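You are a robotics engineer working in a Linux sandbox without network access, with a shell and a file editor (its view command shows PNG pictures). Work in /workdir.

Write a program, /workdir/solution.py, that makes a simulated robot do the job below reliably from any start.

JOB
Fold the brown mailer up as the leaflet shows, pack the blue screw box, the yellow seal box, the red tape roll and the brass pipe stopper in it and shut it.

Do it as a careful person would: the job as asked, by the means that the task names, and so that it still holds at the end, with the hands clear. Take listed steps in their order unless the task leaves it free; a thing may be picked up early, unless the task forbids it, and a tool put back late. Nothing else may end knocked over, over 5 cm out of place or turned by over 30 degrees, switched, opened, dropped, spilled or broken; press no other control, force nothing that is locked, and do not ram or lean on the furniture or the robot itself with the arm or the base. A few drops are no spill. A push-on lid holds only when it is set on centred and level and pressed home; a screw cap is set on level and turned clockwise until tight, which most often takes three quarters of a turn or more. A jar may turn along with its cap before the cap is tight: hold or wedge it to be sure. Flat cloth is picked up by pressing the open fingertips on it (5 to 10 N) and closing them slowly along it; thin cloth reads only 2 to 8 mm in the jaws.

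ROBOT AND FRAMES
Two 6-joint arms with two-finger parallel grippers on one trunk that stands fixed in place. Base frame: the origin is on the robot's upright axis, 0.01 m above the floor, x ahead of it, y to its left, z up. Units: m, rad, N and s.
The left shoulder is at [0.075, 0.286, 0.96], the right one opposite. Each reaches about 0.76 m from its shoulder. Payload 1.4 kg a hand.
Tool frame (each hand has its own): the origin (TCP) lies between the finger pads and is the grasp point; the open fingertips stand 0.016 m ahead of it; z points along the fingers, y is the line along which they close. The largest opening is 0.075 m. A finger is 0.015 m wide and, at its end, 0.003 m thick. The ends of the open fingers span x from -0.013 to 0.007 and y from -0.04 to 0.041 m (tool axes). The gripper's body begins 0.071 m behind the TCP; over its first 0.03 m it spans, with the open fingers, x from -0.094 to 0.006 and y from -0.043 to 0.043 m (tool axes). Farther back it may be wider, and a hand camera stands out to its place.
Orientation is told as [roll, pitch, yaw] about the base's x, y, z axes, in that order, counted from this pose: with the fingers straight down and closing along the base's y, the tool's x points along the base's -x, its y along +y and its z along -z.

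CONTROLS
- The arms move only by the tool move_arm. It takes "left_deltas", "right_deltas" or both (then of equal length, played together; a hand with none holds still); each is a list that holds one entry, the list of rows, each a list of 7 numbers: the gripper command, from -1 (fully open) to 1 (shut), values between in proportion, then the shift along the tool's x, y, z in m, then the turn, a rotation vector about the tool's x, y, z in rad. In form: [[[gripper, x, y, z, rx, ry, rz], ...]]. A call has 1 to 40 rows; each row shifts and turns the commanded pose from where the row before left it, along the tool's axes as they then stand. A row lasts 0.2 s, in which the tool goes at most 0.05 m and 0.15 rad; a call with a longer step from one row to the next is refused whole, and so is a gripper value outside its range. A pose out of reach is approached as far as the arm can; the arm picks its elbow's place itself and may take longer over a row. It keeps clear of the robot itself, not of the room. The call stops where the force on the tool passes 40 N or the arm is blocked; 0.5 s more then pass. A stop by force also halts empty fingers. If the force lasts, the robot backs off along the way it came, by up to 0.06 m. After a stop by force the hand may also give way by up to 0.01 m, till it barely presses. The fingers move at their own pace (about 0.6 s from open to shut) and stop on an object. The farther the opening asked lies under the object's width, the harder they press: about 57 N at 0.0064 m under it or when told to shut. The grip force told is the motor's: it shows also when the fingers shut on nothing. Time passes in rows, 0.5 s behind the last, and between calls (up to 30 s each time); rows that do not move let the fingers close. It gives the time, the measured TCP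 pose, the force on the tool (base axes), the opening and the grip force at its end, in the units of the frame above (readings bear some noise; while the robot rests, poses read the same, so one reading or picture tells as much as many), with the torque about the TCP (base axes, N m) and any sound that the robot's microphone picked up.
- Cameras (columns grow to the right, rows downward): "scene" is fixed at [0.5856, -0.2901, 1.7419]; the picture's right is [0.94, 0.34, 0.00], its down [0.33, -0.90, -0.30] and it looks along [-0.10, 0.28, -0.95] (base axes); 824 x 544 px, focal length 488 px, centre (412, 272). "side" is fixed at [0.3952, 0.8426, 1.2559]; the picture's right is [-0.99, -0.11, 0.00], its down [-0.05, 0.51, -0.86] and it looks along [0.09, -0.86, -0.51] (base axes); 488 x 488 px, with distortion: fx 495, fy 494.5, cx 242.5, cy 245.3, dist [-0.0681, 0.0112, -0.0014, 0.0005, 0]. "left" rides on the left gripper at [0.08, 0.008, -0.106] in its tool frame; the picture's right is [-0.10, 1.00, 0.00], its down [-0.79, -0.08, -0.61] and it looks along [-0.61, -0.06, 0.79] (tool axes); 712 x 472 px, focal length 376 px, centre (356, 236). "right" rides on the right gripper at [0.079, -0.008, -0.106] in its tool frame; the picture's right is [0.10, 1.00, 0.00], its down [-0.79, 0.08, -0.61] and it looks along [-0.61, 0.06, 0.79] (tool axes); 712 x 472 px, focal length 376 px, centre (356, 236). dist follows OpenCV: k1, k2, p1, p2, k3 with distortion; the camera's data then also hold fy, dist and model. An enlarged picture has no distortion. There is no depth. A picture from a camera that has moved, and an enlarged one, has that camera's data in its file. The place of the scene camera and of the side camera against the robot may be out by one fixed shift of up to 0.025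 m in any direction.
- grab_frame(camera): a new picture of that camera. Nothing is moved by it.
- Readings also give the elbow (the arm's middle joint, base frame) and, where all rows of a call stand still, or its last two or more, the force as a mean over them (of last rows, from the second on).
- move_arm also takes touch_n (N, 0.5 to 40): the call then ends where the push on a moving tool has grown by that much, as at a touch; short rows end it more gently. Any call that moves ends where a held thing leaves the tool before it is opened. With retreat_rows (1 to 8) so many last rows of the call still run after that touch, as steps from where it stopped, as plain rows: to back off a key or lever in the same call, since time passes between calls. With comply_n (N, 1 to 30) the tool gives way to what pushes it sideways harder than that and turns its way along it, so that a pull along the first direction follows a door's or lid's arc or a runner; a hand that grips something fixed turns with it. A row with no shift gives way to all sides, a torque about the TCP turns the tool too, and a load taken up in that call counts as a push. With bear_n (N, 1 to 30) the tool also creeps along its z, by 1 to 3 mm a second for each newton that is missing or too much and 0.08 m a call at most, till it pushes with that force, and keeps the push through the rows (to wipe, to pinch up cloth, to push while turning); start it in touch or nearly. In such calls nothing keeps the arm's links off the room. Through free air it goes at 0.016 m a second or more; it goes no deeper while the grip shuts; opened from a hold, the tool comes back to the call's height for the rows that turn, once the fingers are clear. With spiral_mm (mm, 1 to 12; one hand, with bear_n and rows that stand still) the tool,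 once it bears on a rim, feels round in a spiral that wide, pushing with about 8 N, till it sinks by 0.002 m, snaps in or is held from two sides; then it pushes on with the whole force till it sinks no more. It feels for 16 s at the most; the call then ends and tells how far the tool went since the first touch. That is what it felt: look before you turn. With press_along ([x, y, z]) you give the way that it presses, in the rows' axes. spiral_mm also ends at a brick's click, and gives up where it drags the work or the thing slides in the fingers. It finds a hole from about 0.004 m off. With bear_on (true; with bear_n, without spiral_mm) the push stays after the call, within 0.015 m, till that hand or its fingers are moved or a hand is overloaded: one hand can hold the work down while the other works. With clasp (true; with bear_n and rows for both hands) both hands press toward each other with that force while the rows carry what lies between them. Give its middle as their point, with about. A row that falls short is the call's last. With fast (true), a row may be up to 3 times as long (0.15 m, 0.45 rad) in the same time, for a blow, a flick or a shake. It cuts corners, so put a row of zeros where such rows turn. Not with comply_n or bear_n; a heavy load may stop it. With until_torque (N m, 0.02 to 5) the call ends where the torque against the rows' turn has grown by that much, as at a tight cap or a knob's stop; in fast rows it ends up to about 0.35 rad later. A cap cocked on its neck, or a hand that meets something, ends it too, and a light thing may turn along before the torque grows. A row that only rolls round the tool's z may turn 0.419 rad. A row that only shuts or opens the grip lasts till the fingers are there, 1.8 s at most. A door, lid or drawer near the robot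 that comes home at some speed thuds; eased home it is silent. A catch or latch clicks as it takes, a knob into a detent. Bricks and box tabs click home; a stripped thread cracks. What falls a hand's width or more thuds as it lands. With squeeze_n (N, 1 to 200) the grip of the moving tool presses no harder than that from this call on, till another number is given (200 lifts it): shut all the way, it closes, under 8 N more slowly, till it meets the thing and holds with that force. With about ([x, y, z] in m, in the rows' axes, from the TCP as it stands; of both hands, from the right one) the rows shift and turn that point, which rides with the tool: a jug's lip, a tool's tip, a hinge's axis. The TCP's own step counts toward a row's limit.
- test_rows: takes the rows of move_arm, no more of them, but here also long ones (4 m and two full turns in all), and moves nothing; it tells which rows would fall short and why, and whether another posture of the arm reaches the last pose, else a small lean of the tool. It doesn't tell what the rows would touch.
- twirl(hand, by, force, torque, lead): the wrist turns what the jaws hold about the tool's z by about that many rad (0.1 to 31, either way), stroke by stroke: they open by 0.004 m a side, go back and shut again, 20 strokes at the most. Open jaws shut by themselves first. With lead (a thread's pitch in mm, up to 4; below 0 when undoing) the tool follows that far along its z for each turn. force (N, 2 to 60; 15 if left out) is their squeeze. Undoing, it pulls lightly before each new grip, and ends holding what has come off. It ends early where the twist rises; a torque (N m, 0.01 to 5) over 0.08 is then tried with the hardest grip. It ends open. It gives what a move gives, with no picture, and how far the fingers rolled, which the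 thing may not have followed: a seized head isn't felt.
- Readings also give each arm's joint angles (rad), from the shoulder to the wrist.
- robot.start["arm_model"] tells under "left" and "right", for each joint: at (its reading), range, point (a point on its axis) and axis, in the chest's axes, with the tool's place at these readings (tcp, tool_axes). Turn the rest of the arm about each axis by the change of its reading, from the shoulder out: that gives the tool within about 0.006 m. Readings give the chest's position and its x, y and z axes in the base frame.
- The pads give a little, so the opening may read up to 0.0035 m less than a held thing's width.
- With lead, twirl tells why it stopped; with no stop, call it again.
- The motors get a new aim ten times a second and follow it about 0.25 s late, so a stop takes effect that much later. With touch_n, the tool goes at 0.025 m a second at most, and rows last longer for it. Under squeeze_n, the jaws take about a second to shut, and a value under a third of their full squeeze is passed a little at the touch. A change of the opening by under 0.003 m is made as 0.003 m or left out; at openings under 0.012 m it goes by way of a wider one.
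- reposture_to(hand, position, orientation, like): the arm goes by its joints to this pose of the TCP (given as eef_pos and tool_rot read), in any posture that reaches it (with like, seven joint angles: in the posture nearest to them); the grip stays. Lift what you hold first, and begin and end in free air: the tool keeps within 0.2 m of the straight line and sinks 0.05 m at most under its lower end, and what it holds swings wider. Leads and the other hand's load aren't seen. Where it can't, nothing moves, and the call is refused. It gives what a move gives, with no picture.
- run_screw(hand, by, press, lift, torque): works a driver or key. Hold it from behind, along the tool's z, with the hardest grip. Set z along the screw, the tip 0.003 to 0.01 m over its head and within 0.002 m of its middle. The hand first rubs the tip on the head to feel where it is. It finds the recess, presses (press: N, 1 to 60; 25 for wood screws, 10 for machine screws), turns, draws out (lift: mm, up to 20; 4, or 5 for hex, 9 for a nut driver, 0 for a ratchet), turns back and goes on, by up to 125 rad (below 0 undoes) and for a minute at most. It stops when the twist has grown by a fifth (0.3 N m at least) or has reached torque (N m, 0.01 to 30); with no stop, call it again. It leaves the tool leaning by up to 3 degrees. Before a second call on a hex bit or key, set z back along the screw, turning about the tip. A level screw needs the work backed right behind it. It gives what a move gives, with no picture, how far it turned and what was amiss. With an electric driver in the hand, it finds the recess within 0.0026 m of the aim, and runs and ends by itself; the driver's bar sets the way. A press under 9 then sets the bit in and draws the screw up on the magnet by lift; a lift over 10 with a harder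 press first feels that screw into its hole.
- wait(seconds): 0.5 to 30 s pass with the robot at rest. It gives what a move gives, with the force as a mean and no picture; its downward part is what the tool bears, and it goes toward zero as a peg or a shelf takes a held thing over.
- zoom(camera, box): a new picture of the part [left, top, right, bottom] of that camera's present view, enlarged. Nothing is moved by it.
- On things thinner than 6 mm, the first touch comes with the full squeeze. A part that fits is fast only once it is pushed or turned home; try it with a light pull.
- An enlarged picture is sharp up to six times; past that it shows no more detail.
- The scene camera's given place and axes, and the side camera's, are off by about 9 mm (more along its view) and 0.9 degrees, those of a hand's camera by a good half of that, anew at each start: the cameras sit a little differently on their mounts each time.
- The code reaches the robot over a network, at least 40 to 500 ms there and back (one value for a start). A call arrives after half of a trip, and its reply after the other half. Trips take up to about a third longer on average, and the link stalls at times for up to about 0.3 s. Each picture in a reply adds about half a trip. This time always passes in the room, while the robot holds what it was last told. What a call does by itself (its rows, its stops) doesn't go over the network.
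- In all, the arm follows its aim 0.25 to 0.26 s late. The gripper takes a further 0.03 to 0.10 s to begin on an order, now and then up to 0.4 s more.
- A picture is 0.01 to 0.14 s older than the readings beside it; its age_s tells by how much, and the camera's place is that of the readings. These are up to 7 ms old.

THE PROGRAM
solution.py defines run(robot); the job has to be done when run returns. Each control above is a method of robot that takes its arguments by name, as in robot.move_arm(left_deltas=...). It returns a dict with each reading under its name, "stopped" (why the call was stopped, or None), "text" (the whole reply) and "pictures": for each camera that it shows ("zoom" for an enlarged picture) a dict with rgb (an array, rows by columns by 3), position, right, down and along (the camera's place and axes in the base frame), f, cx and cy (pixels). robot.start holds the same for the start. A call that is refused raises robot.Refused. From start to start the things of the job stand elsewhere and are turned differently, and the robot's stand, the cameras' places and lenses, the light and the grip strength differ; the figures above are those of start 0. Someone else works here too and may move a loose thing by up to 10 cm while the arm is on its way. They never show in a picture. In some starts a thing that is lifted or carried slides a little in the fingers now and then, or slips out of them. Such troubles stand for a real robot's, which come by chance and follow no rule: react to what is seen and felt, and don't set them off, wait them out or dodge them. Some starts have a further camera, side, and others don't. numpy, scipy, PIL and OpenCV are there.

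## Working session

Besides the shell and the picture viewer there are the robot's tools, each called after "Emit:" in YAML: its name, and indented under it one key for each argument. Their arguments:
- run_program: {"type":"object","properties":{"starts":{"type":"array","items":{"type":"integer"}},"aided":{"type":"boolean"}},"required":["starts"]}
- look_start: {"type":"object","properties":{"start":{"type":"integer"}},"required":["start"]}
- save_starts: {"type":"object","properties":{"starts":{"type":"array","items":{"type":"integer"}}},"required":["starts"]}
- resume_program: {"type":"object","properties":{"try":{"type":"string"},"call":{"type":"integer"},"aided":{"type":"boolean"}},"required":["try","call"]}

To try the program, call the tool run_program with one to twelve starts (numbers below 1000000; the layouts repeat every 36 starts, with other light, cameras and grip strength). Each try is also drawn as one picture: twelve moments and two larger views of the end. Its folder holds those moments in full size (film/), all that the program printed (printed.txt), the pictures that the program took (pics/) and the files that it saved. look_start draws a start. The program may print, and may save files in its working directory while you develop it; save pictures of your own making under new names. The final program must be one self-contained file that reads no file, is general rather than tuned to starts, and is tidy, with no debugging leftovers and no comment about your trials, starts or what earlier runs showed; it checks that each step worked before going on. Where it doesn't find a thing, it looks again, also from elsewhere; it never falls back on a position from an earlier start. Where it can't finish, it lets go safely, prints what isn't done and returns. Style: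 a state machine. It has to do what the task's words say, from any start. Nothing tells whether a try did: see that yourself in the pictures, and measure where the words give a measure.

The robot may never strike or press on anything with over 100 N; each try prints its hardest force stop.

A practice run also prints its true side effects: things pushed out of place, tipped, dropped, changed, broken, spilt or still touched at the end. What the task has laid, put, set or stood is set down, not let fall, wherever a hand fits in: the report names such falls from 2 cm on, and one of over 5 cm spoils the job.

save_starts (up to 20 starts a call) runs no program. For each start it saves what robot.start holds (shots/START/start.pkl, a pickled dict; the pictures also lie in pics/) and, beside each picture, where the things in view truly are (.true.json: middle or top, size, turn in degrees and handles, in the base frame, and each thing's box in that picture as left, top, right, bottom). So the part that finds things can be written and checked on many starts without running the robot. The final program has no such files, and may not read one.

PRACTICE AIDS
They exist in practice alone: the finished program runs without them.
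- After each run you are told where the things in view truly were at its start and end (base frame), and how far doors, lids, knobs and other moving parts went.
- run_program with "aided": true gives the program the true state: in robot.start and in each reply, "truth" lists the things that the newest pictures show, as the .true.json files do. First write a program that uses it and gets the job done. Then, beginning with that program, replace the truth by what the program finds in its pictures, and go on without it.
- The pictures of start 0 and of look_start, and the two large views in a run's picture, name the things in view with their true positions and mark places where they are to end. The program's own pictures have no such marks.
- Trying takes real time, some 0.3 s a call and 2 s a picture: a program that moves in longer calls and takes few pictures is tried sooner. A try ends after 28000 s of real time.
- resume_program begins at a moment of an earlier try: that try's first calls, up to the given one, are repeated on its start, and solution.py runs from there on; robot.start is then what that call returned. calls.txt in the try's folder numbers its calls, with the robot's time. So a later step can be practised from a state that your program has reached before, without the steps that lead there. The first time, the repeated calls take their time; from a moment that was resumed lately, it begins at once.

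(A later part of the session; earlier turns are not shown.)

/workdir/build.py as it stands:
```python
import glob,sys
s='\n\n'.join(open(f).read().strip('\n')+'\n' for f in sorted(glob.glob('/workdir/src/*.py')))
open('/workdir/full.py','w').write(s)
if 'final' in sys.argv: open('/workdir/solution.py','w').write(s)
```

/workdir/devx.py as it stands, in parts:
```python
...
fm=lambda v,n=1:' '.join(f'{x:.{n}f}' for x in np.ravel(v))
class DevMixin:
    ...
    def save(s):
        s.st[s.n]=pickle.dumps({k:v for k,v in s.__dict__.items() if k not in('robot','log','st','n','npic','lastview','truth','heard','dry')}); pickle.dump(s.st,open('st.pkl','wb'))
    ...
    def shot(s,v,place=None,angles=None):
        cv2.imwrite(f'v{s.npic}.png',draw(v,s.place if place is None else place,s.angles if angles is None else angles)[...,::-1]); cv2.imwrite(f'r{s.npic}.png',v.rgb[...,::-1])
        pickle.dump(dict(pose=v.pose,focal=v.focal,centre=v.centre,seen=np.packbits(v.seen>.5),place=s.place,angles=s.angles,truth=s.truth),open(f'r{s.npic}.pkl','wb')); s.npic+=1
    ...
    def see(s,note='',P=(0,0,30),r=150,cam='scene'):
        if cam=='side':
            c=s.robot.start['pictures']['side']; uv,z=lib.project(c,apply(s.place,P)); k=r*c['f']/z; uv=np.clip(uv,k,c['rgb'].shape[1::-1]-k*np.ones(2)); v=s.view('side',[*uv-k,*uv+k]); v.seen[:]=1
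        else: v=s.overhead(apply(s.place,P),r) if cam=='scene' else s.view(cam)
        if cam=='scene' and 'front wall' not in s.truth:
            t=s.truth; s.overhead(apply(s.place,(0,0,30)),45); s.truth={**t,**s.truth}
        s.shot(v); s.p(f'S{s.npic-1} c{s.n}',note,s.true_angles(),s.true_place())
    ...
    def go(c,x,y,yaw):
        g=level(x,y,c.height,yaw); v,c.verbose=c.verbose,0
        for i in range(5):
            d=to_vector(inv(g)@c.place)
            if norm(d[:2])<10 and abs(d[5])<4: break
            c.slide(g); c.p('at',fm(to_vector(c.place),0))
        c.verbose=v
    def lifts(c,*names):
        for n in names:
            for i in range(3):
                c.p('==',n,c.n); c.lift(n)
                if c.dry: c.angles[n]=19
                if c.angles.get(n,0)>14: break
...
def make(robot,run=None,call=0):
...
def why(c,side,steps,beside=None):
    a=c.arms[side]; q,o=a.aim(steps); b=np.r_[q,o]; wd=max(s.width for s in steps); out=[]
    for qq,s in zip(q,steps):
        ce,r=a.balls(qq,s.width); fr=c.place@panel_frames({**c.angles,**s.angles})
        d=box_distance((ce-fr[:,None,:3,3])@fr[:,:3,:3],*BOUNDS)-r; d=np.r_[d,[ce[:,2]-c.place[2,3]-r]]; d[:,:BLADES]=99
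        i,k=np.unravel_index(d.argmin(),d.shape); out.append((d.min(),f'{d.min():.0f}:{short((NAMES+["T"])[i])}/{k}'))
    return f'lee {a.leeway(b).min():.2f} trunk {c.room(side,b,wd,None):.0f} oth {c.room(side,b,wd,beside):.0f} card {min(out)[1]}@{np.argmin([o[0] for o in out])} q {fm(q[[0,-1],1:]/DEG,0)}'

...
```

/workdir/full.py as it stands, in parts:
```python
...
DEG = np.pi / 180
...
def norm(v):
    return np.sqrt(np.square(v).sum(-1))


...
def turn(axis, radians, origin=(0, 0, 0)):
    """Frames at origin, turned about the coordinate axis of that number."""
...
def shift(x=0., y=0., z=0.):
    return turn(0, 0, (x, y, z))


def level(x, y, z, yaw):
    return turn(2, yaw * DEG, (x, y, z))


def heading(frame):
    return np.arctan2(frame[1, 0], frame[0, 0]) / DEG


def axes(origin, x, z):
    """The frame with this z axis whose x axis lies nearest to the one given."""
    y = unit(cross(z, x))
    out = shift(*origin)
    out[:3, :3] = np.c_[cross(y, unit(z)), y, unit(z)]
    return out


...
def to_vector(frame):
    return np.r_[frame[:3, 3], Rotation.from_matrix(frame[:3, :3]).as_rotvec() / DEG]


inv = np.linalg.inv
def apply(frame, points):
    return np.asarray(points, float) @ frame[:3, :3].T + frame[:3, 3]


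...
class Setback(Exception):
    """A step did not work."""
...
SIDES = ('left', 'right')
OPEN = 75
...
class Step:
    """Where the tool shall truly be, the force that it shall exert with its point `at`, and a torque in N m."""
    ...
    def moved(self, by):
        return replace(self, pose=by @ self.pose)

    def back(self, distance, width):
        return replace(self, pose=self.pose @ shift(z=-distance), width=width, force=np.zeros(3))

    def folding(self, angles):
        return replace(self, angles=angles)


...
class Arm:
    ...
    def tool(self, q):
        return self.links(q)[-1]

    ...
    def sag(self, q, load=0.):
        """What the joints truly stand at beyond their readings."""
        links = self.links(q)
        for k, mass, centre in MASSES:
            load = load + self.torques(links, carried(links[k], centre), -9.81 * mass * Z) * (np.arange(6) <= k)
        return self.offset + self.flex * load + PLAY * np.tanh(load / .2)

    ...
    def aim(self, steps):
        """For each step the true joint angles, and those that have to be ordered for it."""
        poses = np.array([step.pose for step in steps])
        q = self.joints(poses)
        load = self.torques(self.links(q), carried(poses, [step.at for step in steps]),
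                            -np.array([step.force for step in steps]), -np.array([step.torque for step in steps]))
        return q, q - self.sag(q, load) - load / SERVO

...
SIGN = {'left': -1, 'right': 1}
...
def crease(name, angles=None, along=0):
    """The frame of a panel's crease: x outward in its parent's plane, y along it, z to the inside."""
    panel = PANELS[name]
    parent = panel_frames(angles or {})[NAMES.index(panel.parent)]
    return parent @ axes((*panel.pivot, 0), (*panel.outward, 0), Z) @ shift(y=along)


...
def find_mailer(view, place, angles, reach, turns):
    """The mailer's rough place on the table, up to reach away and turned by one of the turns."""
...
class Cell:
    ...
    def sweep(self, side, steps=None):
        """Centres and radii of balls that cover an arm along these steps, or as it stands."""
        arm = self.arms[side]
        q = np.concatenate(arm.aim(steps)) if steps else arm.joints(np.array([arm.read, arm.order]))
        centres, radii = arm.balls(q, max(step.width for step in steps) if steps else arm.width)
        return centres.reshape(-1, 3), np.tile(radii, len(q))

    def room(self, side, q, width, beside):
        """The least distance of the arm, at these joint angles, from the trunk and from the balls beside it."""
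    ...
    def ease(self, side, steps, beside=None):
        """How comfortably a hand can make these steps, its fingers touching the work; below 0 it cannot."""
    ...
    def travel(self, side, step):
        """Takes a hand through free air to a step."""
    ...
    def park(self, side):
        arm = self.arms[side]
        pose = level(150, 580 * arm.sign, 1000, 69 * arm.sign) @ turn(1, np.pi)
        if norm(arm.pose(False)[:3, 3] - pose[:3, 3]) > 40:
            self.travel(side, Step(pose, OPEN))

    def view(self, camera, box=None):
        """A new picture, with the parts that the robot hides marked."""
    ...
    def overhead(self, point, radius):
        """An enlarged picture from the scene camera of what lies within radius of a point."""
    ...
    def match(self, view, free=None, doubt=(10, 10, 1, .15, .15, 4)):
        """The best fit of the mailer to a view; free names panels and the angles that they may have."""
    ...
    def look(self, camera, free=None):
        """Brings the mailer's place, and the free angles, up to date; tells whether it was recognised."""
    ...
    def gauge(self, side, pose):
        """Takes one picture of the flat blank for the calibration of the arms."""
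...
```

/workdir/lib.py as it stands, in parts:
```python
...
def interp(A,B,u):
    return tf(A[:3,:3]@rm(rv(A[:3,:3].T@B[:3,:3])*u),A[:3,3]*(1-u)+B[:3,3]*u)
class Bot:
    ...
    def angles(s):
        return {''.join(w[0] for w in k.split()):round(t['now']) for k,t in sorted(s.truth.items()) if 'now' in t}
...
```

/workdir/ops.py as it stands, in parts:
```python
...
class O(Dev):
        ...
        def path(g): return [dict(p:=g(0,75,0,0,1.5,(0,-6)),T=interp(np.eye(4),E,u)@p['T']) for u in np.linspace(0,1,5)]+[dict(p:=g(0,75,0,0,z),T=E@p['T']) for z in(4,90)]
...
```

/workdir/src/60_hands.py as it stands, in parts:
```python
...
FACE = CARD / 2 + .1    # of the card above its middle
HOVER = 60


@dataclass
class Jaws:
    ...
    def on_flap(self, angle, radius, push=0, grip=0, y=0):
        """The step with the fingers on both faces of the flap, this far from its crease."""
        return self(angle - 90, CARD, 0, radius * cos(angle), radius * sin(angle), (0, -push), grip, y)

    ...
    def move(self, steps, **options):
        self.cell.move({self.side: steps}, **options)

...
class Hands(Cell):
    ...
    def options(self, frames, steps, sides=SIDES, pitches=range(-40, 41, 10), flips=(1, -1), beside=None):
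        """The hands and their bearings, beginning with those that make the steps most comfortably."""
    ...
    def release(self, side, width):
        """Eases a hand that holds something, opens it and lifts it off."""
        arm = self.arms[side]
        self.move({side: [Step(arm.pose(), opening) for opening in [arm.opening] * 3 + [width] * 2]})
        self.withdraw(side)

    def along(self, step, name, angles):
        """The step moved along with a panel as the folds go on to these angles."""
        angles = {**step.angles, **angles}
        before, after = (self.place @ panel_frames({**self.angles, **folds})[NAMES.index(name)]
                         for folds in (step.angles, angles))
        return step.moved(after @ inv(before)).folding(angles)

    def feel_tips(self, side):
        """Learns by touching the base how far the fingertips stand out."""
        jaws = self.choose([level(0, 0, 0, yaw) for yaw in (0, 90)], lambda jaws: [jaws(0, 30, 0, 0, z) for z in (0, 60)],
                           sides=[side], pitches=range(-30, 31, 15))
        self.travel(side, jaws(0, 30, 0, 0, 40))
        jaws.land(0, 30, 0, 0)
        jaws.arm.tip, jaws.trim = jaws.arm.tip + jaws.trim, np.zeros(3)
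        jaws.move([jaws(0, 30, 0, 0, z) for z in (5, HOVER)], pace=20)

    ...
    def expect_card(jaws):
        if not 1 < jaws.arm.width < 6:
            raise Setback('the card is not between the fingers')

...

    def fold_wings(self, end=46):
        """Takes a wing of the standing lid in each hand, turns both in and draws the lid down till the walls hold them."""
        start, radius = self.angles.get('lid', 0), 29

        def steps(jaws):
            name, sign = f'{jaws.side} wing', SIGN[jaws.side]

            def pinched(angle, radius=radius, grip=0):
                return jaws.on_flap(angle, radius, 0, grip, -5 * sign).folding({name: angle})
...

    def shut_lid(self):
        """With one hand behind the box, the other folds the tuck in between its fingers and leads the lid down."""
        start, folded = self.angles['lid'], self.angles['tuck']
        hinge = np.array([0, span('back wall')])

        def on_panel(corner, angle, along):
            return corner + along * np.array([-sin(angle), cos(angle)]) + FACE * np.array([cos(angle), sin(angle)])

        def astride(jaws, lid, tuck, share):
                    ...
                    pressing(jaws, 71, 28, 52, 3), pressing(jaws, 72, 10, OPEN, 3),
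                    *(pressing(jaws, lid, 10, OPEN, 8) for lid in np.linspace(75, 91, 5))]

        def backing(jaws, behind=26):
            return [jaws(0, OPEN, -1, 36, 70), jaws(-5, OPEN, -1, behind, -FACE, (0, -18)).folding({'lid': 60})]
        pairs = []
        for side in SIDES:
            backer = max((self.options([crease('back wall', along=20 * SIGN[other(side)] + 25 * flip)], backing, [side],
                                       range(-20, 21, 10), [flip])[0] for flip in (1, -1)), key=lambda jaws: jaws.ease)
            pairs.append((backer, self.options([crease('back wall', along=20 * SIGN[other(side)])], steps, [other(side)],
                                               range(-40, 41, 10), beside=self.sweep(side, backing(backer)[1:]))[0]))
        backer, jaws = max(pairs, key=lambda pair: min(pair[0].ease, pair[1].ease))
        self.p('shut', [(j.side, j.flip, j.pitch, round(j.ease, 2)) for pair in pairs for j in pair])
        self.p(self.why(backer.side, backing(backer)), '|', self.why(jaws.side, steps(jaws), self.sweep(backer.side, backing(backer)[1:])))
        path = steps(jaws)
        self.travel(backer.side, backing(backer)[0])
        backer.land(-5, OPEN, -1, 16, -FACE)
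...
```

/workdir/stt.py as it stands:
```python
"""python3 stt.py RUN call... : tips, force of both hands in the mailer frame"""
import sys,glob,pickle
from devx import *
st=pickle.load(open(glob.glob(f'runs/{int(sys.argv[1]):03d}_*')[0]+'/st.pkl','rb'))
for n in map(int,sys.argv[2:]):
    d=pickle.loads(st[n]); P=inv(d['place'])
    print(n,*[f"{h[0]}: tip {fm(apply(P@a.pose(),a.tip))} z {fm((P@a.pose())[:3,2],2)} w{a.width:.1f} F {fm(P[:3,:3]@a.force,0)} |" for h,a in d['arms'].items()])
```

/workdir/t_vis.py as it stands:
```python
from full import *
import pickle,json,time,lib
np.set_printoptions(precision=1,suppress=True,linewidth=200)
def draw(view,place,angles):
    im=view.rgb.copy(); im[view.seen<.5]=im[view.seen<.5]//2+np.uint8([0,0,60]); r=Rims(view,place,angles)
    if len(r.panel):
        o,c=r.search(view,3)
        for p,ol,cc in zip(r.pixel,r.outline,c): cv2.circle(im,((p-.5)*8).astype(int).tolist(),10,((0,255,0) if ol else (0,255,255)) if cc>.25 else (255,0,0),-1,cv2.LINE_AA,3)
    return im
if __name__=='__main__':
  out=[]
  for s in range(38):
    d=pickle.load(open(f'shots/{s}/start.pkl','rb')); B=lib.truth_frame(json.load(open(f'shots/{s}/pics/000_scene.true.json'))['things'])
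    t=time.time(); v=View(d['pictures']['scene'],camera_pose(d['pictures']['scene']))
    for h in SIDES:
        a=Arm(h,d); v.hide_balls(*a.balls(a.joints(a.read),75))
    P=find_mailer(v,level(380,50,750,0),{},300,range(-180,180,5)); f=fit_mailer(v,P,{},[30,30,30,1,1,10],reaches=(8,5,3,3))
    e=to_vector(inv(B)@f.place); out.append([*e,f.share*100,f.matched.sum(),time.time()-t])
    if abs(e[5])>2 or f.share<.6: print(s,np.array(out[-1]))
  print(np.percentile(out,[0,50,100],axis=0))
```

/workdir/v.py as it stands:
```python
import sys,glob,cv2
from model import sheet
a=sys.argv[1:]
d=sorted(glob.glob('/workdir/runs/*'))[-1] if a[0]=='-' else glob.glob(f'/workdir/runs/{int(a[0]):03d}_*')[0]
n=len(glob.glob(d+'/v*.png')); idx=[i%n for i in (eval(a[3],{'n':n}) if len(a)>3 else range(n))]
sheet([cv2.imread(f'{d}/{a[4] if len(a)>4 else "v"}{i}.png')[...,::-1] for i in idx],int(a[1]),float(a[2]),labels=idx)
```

View /workdir/pics/m.png

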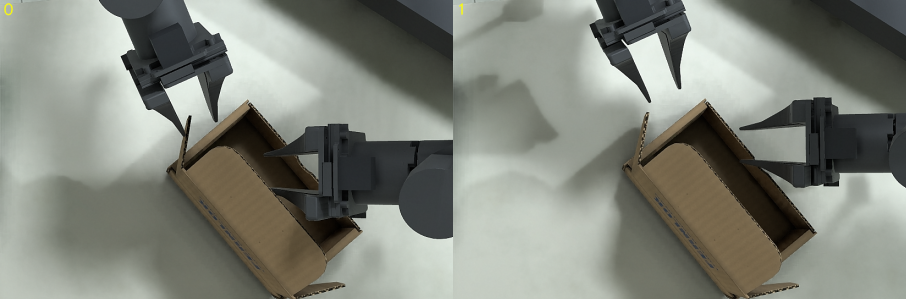

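```bash
cd /workdir
python3 - <<'E'
p='src/60_hands.py'; s=open(p).read()
a=s.index("    def fold_wings("); b=s.index("    def shut_lid(")
s=s[:a]+'''    def fold_wings(self, top=94, end=37):
        """Takes a wing of the standing lid in each hand, turns both in and draws the lid down till the walls hold them."""
        start = self.angles.get('lid', 0)

        def steps(jaws):
            name, sign = f'{jaws.side} wing', SIGN[jaws.side]

            def at(angle, lid=start, grip=0):
                step = jaws.on_flap(angle, 34, 0, grip, -10 * sign).folding({name: angle})
                return replace(self.along(step, name, {'lid': lid}), force=-2 * Z * (lid > start and not grip))
            first, last = self.angles.get(name, 0), at(90, end, 12)
            return [at(first).back(50, 60), at(first, grip=40), *[at(first)] * 3,
                    *map(at, np.linspace(first, top, 9)[1:]), *(at(top, lid) for lid in np.linspace(start, end, 7)[1:]),
                    at(90, end), last, last, last.moved(shift(*self.place[:3, :3] @ [0, -45, 10])),
                    last.moved(shift(*self.place[:3, :3] @ [sign * 70, -45, 30]))]
        hands = [self.options([crease(f'{side} wing', self.angles)], steps, [side], [-SIGN[side] * 47], [-SIGN[side]])[0]
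                 for side in SIDES]
        paths = {jaws.side: steps(jaws) for jaws in hands}
        self.p('wings', *[self.why(h, paths[h])[:44] for h in SIDES],
               round(min(self.room('right',self.arms['right'].aim([b])[1],b.width,self.sweep('left', [a])) for a, b in zip(*paths.values()))))
        for side in SIDES:
            self.travel(side, paths[side][0])
        self.move({side: path[1:5] for side, path in paths.items()})
        for jaws in hands:
            self.expect_card(jaws)
        for a, b in ((5, 13), (13, 19), (19, 24)):
            self.move({side: path[a:b] for side, path in paths.items()}, pace=8)
            self.see('draw', (0, 0, 80), 160)
        self.angles.update({'left wing': 88, 'right wing': 88, 'lid': end - 5})

'''+s[b:]
s=s.replace("range(-20, 21, 10), [flip])[0]","range(-40, 41, 10), [flip])[0]")
open(p,'w').write(s)
E
cat > solution.py <<'E'
import sys; sys.path.insert(0,'/workdir')
from devx import *
def run(robot):
    c=make(robot,62,285); do=c.do
    try:
        c.verbose=0
        do(c.tow,level(*eval(os.environ.get('P','430,60')),c.height,float(os.environ.get('W',-90)))); c.see()
        c.angles.update(lid=0,tuck=50)
        do(c.fold_wings);  c.look('scene',{'lid':range(0,60,4)}); c.verbose=1
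        if c.angles['lid']>20: do(c.shut_lid); c.see('end')
    except Setback as e: c.p('SETBACK',e); c.see()
    c.save()
E
python3 build.py; for P in 400,0 420,0 440,0 440,40 460,40 480,60; do echo $P; P=$P python3 dry.py | grep -E "^(wings|draw|shut|SETB)" | sed 's/np.float64//g'; done
```

```text
400,0
wings lee 0.06 trunk 10 oth 10 card -0:tf/19@16 q  lee 0.06 trunk 10 oth 10 card -0:tf/18@16 q  -18
shut [('left', 1, -30, (0.15)), ('right', -1, 30, (0.15)), ('right', -1, 30, (0.15)), ('left', 1, -30, (0.14))]
420,0
wings lee 0.11 trunk 30 oth 30 card -0:tf/19@16 q  lee 0.11 trunk 30 oth 30 card -0:tf/18@14 q  -13
shut [('left', 1, -40, (0.13)), ('right', -1, 30, (0.2)), ('right', -1, 40, (0.13)), ('left', 1, -30, (0.21))]
440,0
wings lee 0.17 trunk 37 oth 37 card -0:tf/19@14 q  lee 0.17 trunk 38 oth 38 card -0:tf/18@14 q  -8
shut [('left', 1, -40, (0.02)), ('right', -1, 30, (0.2)), ('right', -1, 40, (0.02)), ('left', 1, -30, (0.2))]
440,40
wings lee 0.06 trunk 34 oth 34 card -0:tf/19@16 q  lee 0.29 trunk 41 oth 41 card -0:tf/18@16 q  -8
shut [('left', 1, -40, (0.13)), ('right', -1, 30, (0.2)), ('right', 1, 40, (-0.22)), ('left', 1, -10, (0.26))]
460,40
wings lee 0.13 trunk 37 oth 37 card -0:tf/19@16 q  lee 0.33 trunk 45 oth 45 card -0:tf/18@15 q  -4
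shut [('left', -1, -40, (-1.16)), ('right', -1, 20, (0.31)), ('right', 1, 0, (-1.26)), ('left', 1, -30, (-0.0))]
480,60
wings lee -0.01 trunk 41 oth 41 card -0:tf/19@16 q lee 0.21 trunk 54 oth 54 card -0:tf/18@12 q  1
SETBACK the left arm finds no free way
```

```bash
cd /workdir && python3 - <<'E'
p='src/60_hands.py'; s=open(p).read()
s=s.replace("*(at(top, lid) for lid in np.linspace(start, end, 7)[1:]),","*(at(np.interp(lid, (16, 30), (top, 90)), lid) for lid in np.linspace(start, end, 7)[1:]),")
s=s.replace("round(min(self.room('right',self.arms['right'].aim([b])[1],b.width,self.sweep('left', [a])) for a, b in zip(*paths.values()))))","fm([self.room('right',self.arms['right'].aim([b])[1],b.width,self.sweep('left', [a])) for a, b in zip(*paths.values())][12:],0))")
open(p,'w').write(s)
E
python3 build.py; for P in 420,0 430,10; do echo $P; P=$P python3 dry.py | grep -E "^(wings|draw|shut|SETB)" | sed 's/np.float64//g'; done; sed -i "s/430,60/430,10/" solution.py
```

```text
420,0
430,10Traceback (most recent call last):
  File "/workdir/dry.py", line 21, in <module>
    t=time.time(); f=Fake(); solution.run(f); print('dry ok',f.c.n,round(time.time()-t))
                             ~~~~~~~~~~~~^^^
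  File "/workdir/solution.py", line 9, in run
    do(c.fold_wings);  c.look('scene',{'lid':range(0,60,4)}); c.verbose=1
    ~~^^^^^^^^^^^^^^
  File "/workdir/devx.py", line 109, in _do
    def _do(c,f,*a): c.p('==',c.n,f.__name__,*[x for x in a if isinstance(x,str)]); return f(*a)
                                                                                           ~^^^^
  File "/workdir/full.py", line 1304, in fold_wings
    fm([self.room('right',self.arms['right'].aim([b])[1],b.width,self.sweep('left', [a])) for a, b in zip(*paths.values())][12:],0))
    ^^
NameError: name 'fm' is not defined
Traceback (most recent call last):
  File "/workdir/dry.py", line 21, in <module>
    t=time.time(); f=Fake(); solution.run(f); print('dry ok',f.c.n,round(time.time()-t))
                             ~~~~~~~~~~~~^^^
  File "/workdir/solution.py", line 9, in run
    do(c.fold_wings);  c.look('scene',{'lid':range(0,60,4)}); c.verbose=1
    ~~^^^^^^^^^^^^^^
  File "/workdir/devx.py", line 109, in _do
    def _do(c,f,*a): c.p('==',c.n,f.__name__,*[x for x in a if isinstance(x,str)]); return f(*a)
                                                                                           ~^^^^
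  File "/workdir/full.py", line 1304, in fold_wings
    fm([self.room('right',self.arms['right'].aim([b])[1],b.width,self.sweep('left', [a])) for a, b in zip(*paths.values())][12:],0))
    ^^
NameError: name 'fm' is not defined
```

```bash
cd /workdir && echo "full.fm=fm" >> devx.py; for P in 420,0 430,10; do echo $P; P=$P python3 dry.py | grep -E "^(wings|draw|shut|SETB)" | sed 's/np.float64//g'; done
```

```text
420,0
wings lee 0.11 trunk 30 oth 30 card -0:tf/19@14 q  lee 0.11 trunk 30 oth 30 card -0:tf/18@14 q  -13 -11 -9 -0 18 37 32 32 33 33 31 35
shut [('left', 1, -40, (0.13)), ('right', -1, 30, (0.2)), ('right', -1, 40, (0.13)), ('left', 1, -30, (0.21))]
430,10
wings lee 0.11 trunk 35 oth 35 card -0:tf/19@12 q  lee 0.17 trunk 35 oth 35 card -0:tf/18@14 q  -10 -9 -6 3 20 40 37 37 38 38 37 45
shut [('left', 1, -40, (0.13)), ('right', -1, 30, (0.2)), ('right', -1, 40, (0.13)), ('left', 1, -30, (0.2))]
```

```bash
cd /workdir && sed -i "s/def fold_wings(self, top=94/def fold_wings(self, top=92/" src/60_hands.py; python3 build.py; python3 dry.py | grep -E "^(wings|dry|SETB)"
```

```text
wings lee 0.11 trunk 35 oth 35 card 0:tf/19@14 q 3 lee 0.17 trunk 35 oth 35 card 0:tf/18@13 q 3 1 3 5 12 25 40 37 37 38 38 37 45
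dry ok 307 1
```

Emit:
resume_program:
  try: "062_start33"
  call: 285
  aided: true

```text
start 33: the program ran to its end; ended at 743 s after 18 calls; force stops 0; side effects: none; picture: runs/065_start33/film.png
truly, at the start (base frame, m): brown mailer middle [0.355, 0.037, 0.753], turned -67.0 degrees; blue screw box middle [0.567, -0.235, 0.764], turned 122.0 degrees; brown mailer inside top [0.359, 0.039, 0.755], turned -67.0 degrees; yellow seal box middle [0.546, -0.317, 0.764], turned 122.0 degrees; red tape roll middle [0.655, -0.261, 0.764], turned 118.0 degrees; brass pipe stopper middle [0.627, -0.192, 0.766], turned 118.0 degrees; brown mailer front wall middle [0.274, 0.002, 0.753], turned to 0.0 degrees (shut 90.0, open 0.0); brown mailer left front ear middle [0.23, 0.109, 0.753], turned to -0.0 degrees (shut 90.0, open 0.0); brown mailer left outer wall middle [0.306, 0.153, 0.753], turned to -0.0 degrees (shut 90.0, open 0.0); brown mailer left wall top middle [0.292, 0.186, 0.753], turned to 0.0 degrees (shut 90.0, open 0.0); brown mailer right front ear middle [0.32, -0.103, 0.753], turned to -0.0 degrees (shut 90.0, open 0.0); brown mailer back wall middle [0.438, 0.072, 0.753], turned to -0.0 degrees (shut 90.0, open 0.0); brown mailer left inner wall middle [0.279, 0.219, 0.753], turned to 0.0 degrees (shut 90.0, open 0.0); brown mailer left back ear middle [0.391, 0.177, 0.753], turned to 0.0 degrees (shut 90.0, open 0.0); brown mailer right outer wall middle [0.405, -0.079, 0.753], turned to -0.0 degrees (shut 90.0, open 0.0); brown mailer right inner wall middle [0.432, -0.145, 0.753], turned to 0.0 degrees (shut 90.0, open 0.0)
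truly, at the end (base frame, m): brown mailer middle [0.425, 0.034, 0.753], turned -94.0 degrees; blue screw box middle [0.567, -0.235, 0.764], turned 122.0 degrees; yellow seal box middle [0.546, -0.317, 0.764], turned 122.0 degrees; red tape roll middle [0.655, -0.261, 0.764], turned 118.0 degrees; brass pipe stopper middle [0.627, -0.192, 0.766], turned 118.0 degrees; brown mailer left wall top middle [0.431, 0.124, 0.818], turned to 94.7 degrees (shut 90.0, open 0.0); brown mailer left lid wing middle [0.458, 0.13, 0.868], turned to 46.3 degrees (shut 90.0, open 0.0); brown mailer left front ear middle [0.4, 0.126, 0.785], turned to 89.5 degrees (shut 90.0, open 0.0); brown mailer right lid wing middle [0.445, -0.066, 0.868], turned to 47.6 degrees (shut 90.0, open 0.0); brown mailer left outer wall middle [0.431, 0.127, 0.786], turned to 89.6 degrees (shut 90.0, open 0.0); brown mailer right wall top middle [0.42, -0.056, 0.818], turned to 94.7 degrees (shut 90.0, open 0.0); brown mailer left inner wall middle [0.431, 0.12, 0.786], turned to 84.6 degrees (shut 90.0, open 0.0); brown mailer right front ear middle [0.388, -0.054, 0.785], turned to 89.5 degrees (shut 90.0, open 0.0); brown mailer right outer wall middle [0.42, -0.06, 0.786], turned to 89.6 degrees (shut 90.0, open 0.0); brown mailer right inner wall middle [0.42, -0.053, 0.786], turned to 84.6 degrees (shut 90.0, open 0.0); brown mailer front wall middle [0.369, 0.037, 0.786], turned to 89.4 degrees (shut 90.0, open 0.0)
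truly, parts that move: brown mailer front wall turns from 90 (shut) to 0 (open) degrees: 0 at the start, 0 to 89.4 on the way, 89.4 at the end; brown mailer left front ear turns from 90 (shut) to 0 (open) degrees: -0 at the start, -0 to 89.5 on the way, 89.5 at the end; brown mailer left outer wall turns from 90 (shut) to 0 (open) degrees: -0 at the start, -0 to 89.6 on the way, 89.6 at the end; brown mailer left wall top turns from 90 (shut) to 0 (open) degrees: 0 at the start, 0 to 94.7 on the way, 94.7 at the end; brown mailer right front ear turns from 90 (shut) to 0 (open) degrees: -0 at the start, -0 to 89.5 on the way, 89.5 at the end; brown mailer back wall turns from 90 (shut) to 0 (open) degrees: -0 at the start, -0 to 90.2 on the way, 90.1 at the end; brown mailer left inner wall turns from 90 (shut) to 0 (open) degrees: 0 at the start, 0 to 90 on the way, 84.6 at the end; brown mailer left back ear turns from 90 (shut) to 0 (open) degrees: 0 at the start, 0 to 0 on the way, 0 at the end
```

```bash
cd /workdir && ./lg 170
```

```text
== 285 tow
  c286 travel err -2.6 5.0 -6.2 1.4 -0.0 -0.4
choose left -1 0 35 -56 0 ease 0.36
  c287 travel err 2.2 -3.3 0.7 0.9 0.4 0.0
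S0 c291  bw90 fw89 tf50 @1 1 -2 y0 t0
== 291 fold_wings
wings lee 0.11 trunk 35 oth 35 card 0:tf/19@14 q 3 lee 0.17 trunk 35 oth 35 card 0:tf/18@13 q 3 1 3 5 12 25 40 37 37 38 38 37 45
  c292 travel err 4.4 0.4 2.0 0.7 0.6 -0.5
S1 c297 draw llw79 rlw79 @-2 8 3 y-2 t5
S2 c300 draw liw85 llw88 lwt95 l28 riw85 rlw92 rwt95 @0 13 -2 y2 t0
S3 c302 draw fw89 liw85 llw46 lwt95 riw85 rlw48 rwt95 @-24 -5 -2 y-4 t0
V4 c303 0.73/440 d -23 -13 -0 -4 l=9/66 | fw89 liw85 llw46 lwt95 riw85 rlw48 rwt95
```

```bash
cd /workdir && sed -i 's/ w{a.width:.1f}/ y {fm((P@a.pose())[:3,1],2)} w{a.width:.1f}/' stt.py; python3 stt.py 65 294 295 298 301; python3 v.py - 3 0.5 "[1,2,3]" r
```

```text
294 l: tip -118.9 58.4 116.7 z 0.68 -0.03 -0.73 y 0.01 1.00 -0.04 w2.3 F 0 0 3 | r: tip 121.1 58.2 124.5 z -0.68 -0.02 -0.73 y -0.01 -1.00 0.03 w2.3 F 1 1 2 |
295 l: tip -90.3 30.8 121.7 z -0.05 0.67 -0.74 y -0.99 -0.12 -0.05 w8.7 F -22 -2 -2 | r: tip 89.5 28.6 129.9 z 0.04 0.67 -0.74 y -0.99 0.11 0.05 w7.2 F 22 0 8 |
298 l: tip -83.4 -4.3 91.5 z -0.00 0.98 -0.19 y -1.00 -0.00 0.01 w2.3 F -0 -1 6 | r: tip 80.3 -0.7 101.9 z -0.00 0.99 -0.16 y -1.00 -0.00 0.03 w2.3 F -1 2 2 |
301 l: tip -152.5 -51.7 115.3 z 0.00 0.98 -0.22 y -1.00 0.00 0.00 w12.2 F 0 0 -1 | r: tip 151.8 -49.8 120.8 z -0.00 0.98 -0.20 y -1.00 -0.00 0.01 w12.2 F -0 0 -0 |
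```

View /workdir/pics/m.png

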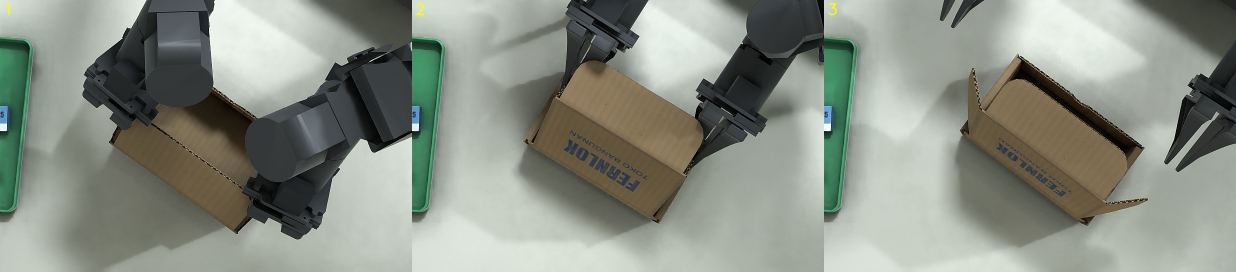

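```bash
cd /workdir
python3 - <<'E'
p='src/60_hands.py'; s=open(p).read()
s=s.replace('''    def feel_tips(self, side):''','''    def survey(self):
        """Finds the flat blank, and calibrates the arms and all cameras on it."""
        def from_above():
            for side in SIDES:
                self.park(side)
            self.place = find_mailer(self.view('scene'), self.place, {}, 300, range(-180, 180, 5))
            fit = self.match(self.overhead(apply(self.place, (0, 60, 0)), 280), doubt=(30, 30, 30, 1, 1, 10))
            if fit.share < .6:
                raise Setback('the blank is not to be seen')
            return fit.place
        self.shots = []
        seen = from_above()
        self.place = level(*seen[:3, 3], heading(seen))
        for side, arm in self.arms.items():
            for x, y, z, yaw, pitch, roll in GAUGING:
                outward = heading(axes(X, self.place[:3, 3] - arm.shoulder, Z))
                pose = (level(*self.place[:3, 3], outward) @ turn(1, pitch * DEG, (x, y, z))
                        @ turn(0, roll * DEG) @ turn(2, yaw * DEG) @ turn(1, np.pi))
                if self.ease(side, [Step(pose, OPEN)]) > .1:
                    self.gauge(side, pose)
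            self.park(side)
        place, self.height = self.place, self.place[2, 3]
        moved = norm(to_vector(inv(seen) @ from_above())[[0, 1, 5]])
        self.p('survey', [sum(shot[0] == side for shot in self.shots) for side in SIDES], fm(moved), fm(to_vector(place)), *[fm(np.std([to_vector(inv(a.tool(s[1]+a.sag(s[1])))@place@s[2]@inv(a.mount)) for s in self.shots if s[0]==a.side],0)[:3],1)+' |' for a in self.arms.values()])
        if moved > 4 or any(sum(shot[0] == side for shot in self.shots) < 4 for side in SIDES):
            raise Setback('the blank was moved, or the hands saw too little of it')
        self.place, self.scene_error = place, place @ inv(seen) @ self.scene_error

    def feel_tips(self, side):''')
s=s.replace("HOVER = 60\n","""HOVER = 60
GAUGING = [(-40, 0, 130, 0, -10, 0), (0, 0, 70, 60, -10, 0), (0, 0, 60, -60, -10, 0), (0, 0, 70, 0, -35, 0),
           (-30, 0, 70, 0, -10, 35), (-30, 0, 70, 0, -10, -35), (-100, 60, 60, 0, 0, 0), (-100, -60, 60, 0, 0, 0)]
""")
open(p,'w').write(s)
E
python3 build.py; cat top2.py | head -40; python3 top2.py "range(36)" "[(390,90,-47),(418,105,-90)]"
```

```text
import sys,pickle,json,lib
from full import *
from model import sheet
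ims=[];S=eval(sys.argv[1]); spots=eval(sys.argv[2]); k=4.2
for s in S:
    d=pickle.load(open(f'shots/{s}/start.pkl','rb')); v=View(d['pictures']['scene'],camera_pose(d['pictures']['scene']))
    xs=np.arange(900,50,-k); ys=np.arange(600,-450,-k); G=np.stack([*np.meshgrid(xs,ys,indexing='ij'),np.full((len(xs),len(ys)),750)],-1)
    im=cv2.remap(v.rgb,v.project(G)[0].astype(np.float32),None,cv2.INTER_LINEAR)
    for sp,col in zip(spots,[(0,255,0),(255,0,0)]):
        for p in PANELS.values():
            P=apply(level(sp[0],sp[1],0,sp[2]),np.c_[p.outline,np.zeros(len(p.outline))]); cv2.polylines(im,[np.c_[(600-P[:,1])/k,(900-P[:,0])/k].astype(np.int32)],True,col,1)
    ims.append(im)
sheet(ims,6,1,labels=list(S))
```

View /workdir/pics/m.png

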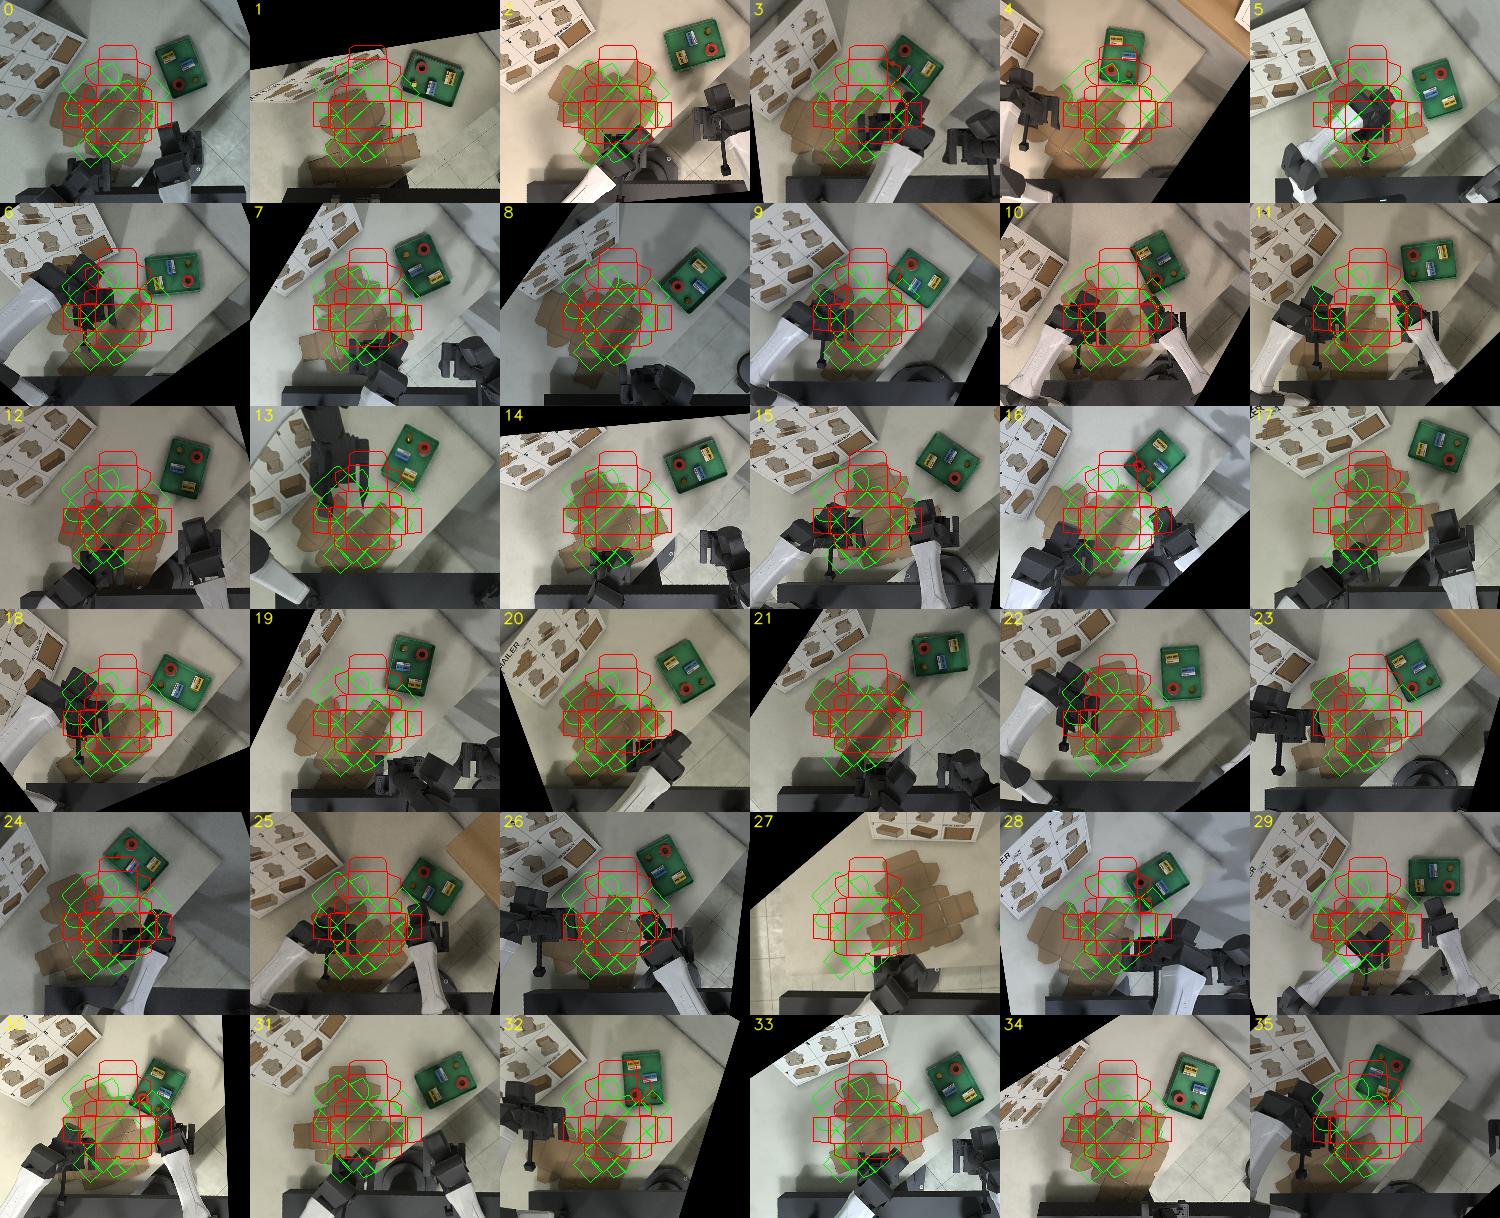

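```bash
cd /workdir
cat > solution.py <<'E'
import sys; sys.path.insert(0,'/workdir')
from devx import *
def run(robot):
    c=make(robot); do=c.do
    try:
        do(c.survey)
        for s in SIDES: do(c.feel_tips,s); c.p(c.arms[s].tip)
        c.go(390,90,-47)
        c.lifts('right back ear','front wall')
        for n,t in (('right back ear',174),('front wall',158)): do(c.bend,n,t)
        c.see()
    except Setback as e: c.p('SETBACK',e); c.see()
    c.save()
E
cat > lg <<'E'
#!/bin/sh
# lg [cols] [n runs] [tail lines]
for d in $(ls -d /workdir/runs/* | tail -${2:-1}); do echo "#### $(basename $d)"; cat $d/log.txt | grep -v "travel err" | sed -E 's/np.float64//g' | cut -c1-${1:-200} | tail -${3:-999}; done
E
```

```text
(no output)
```

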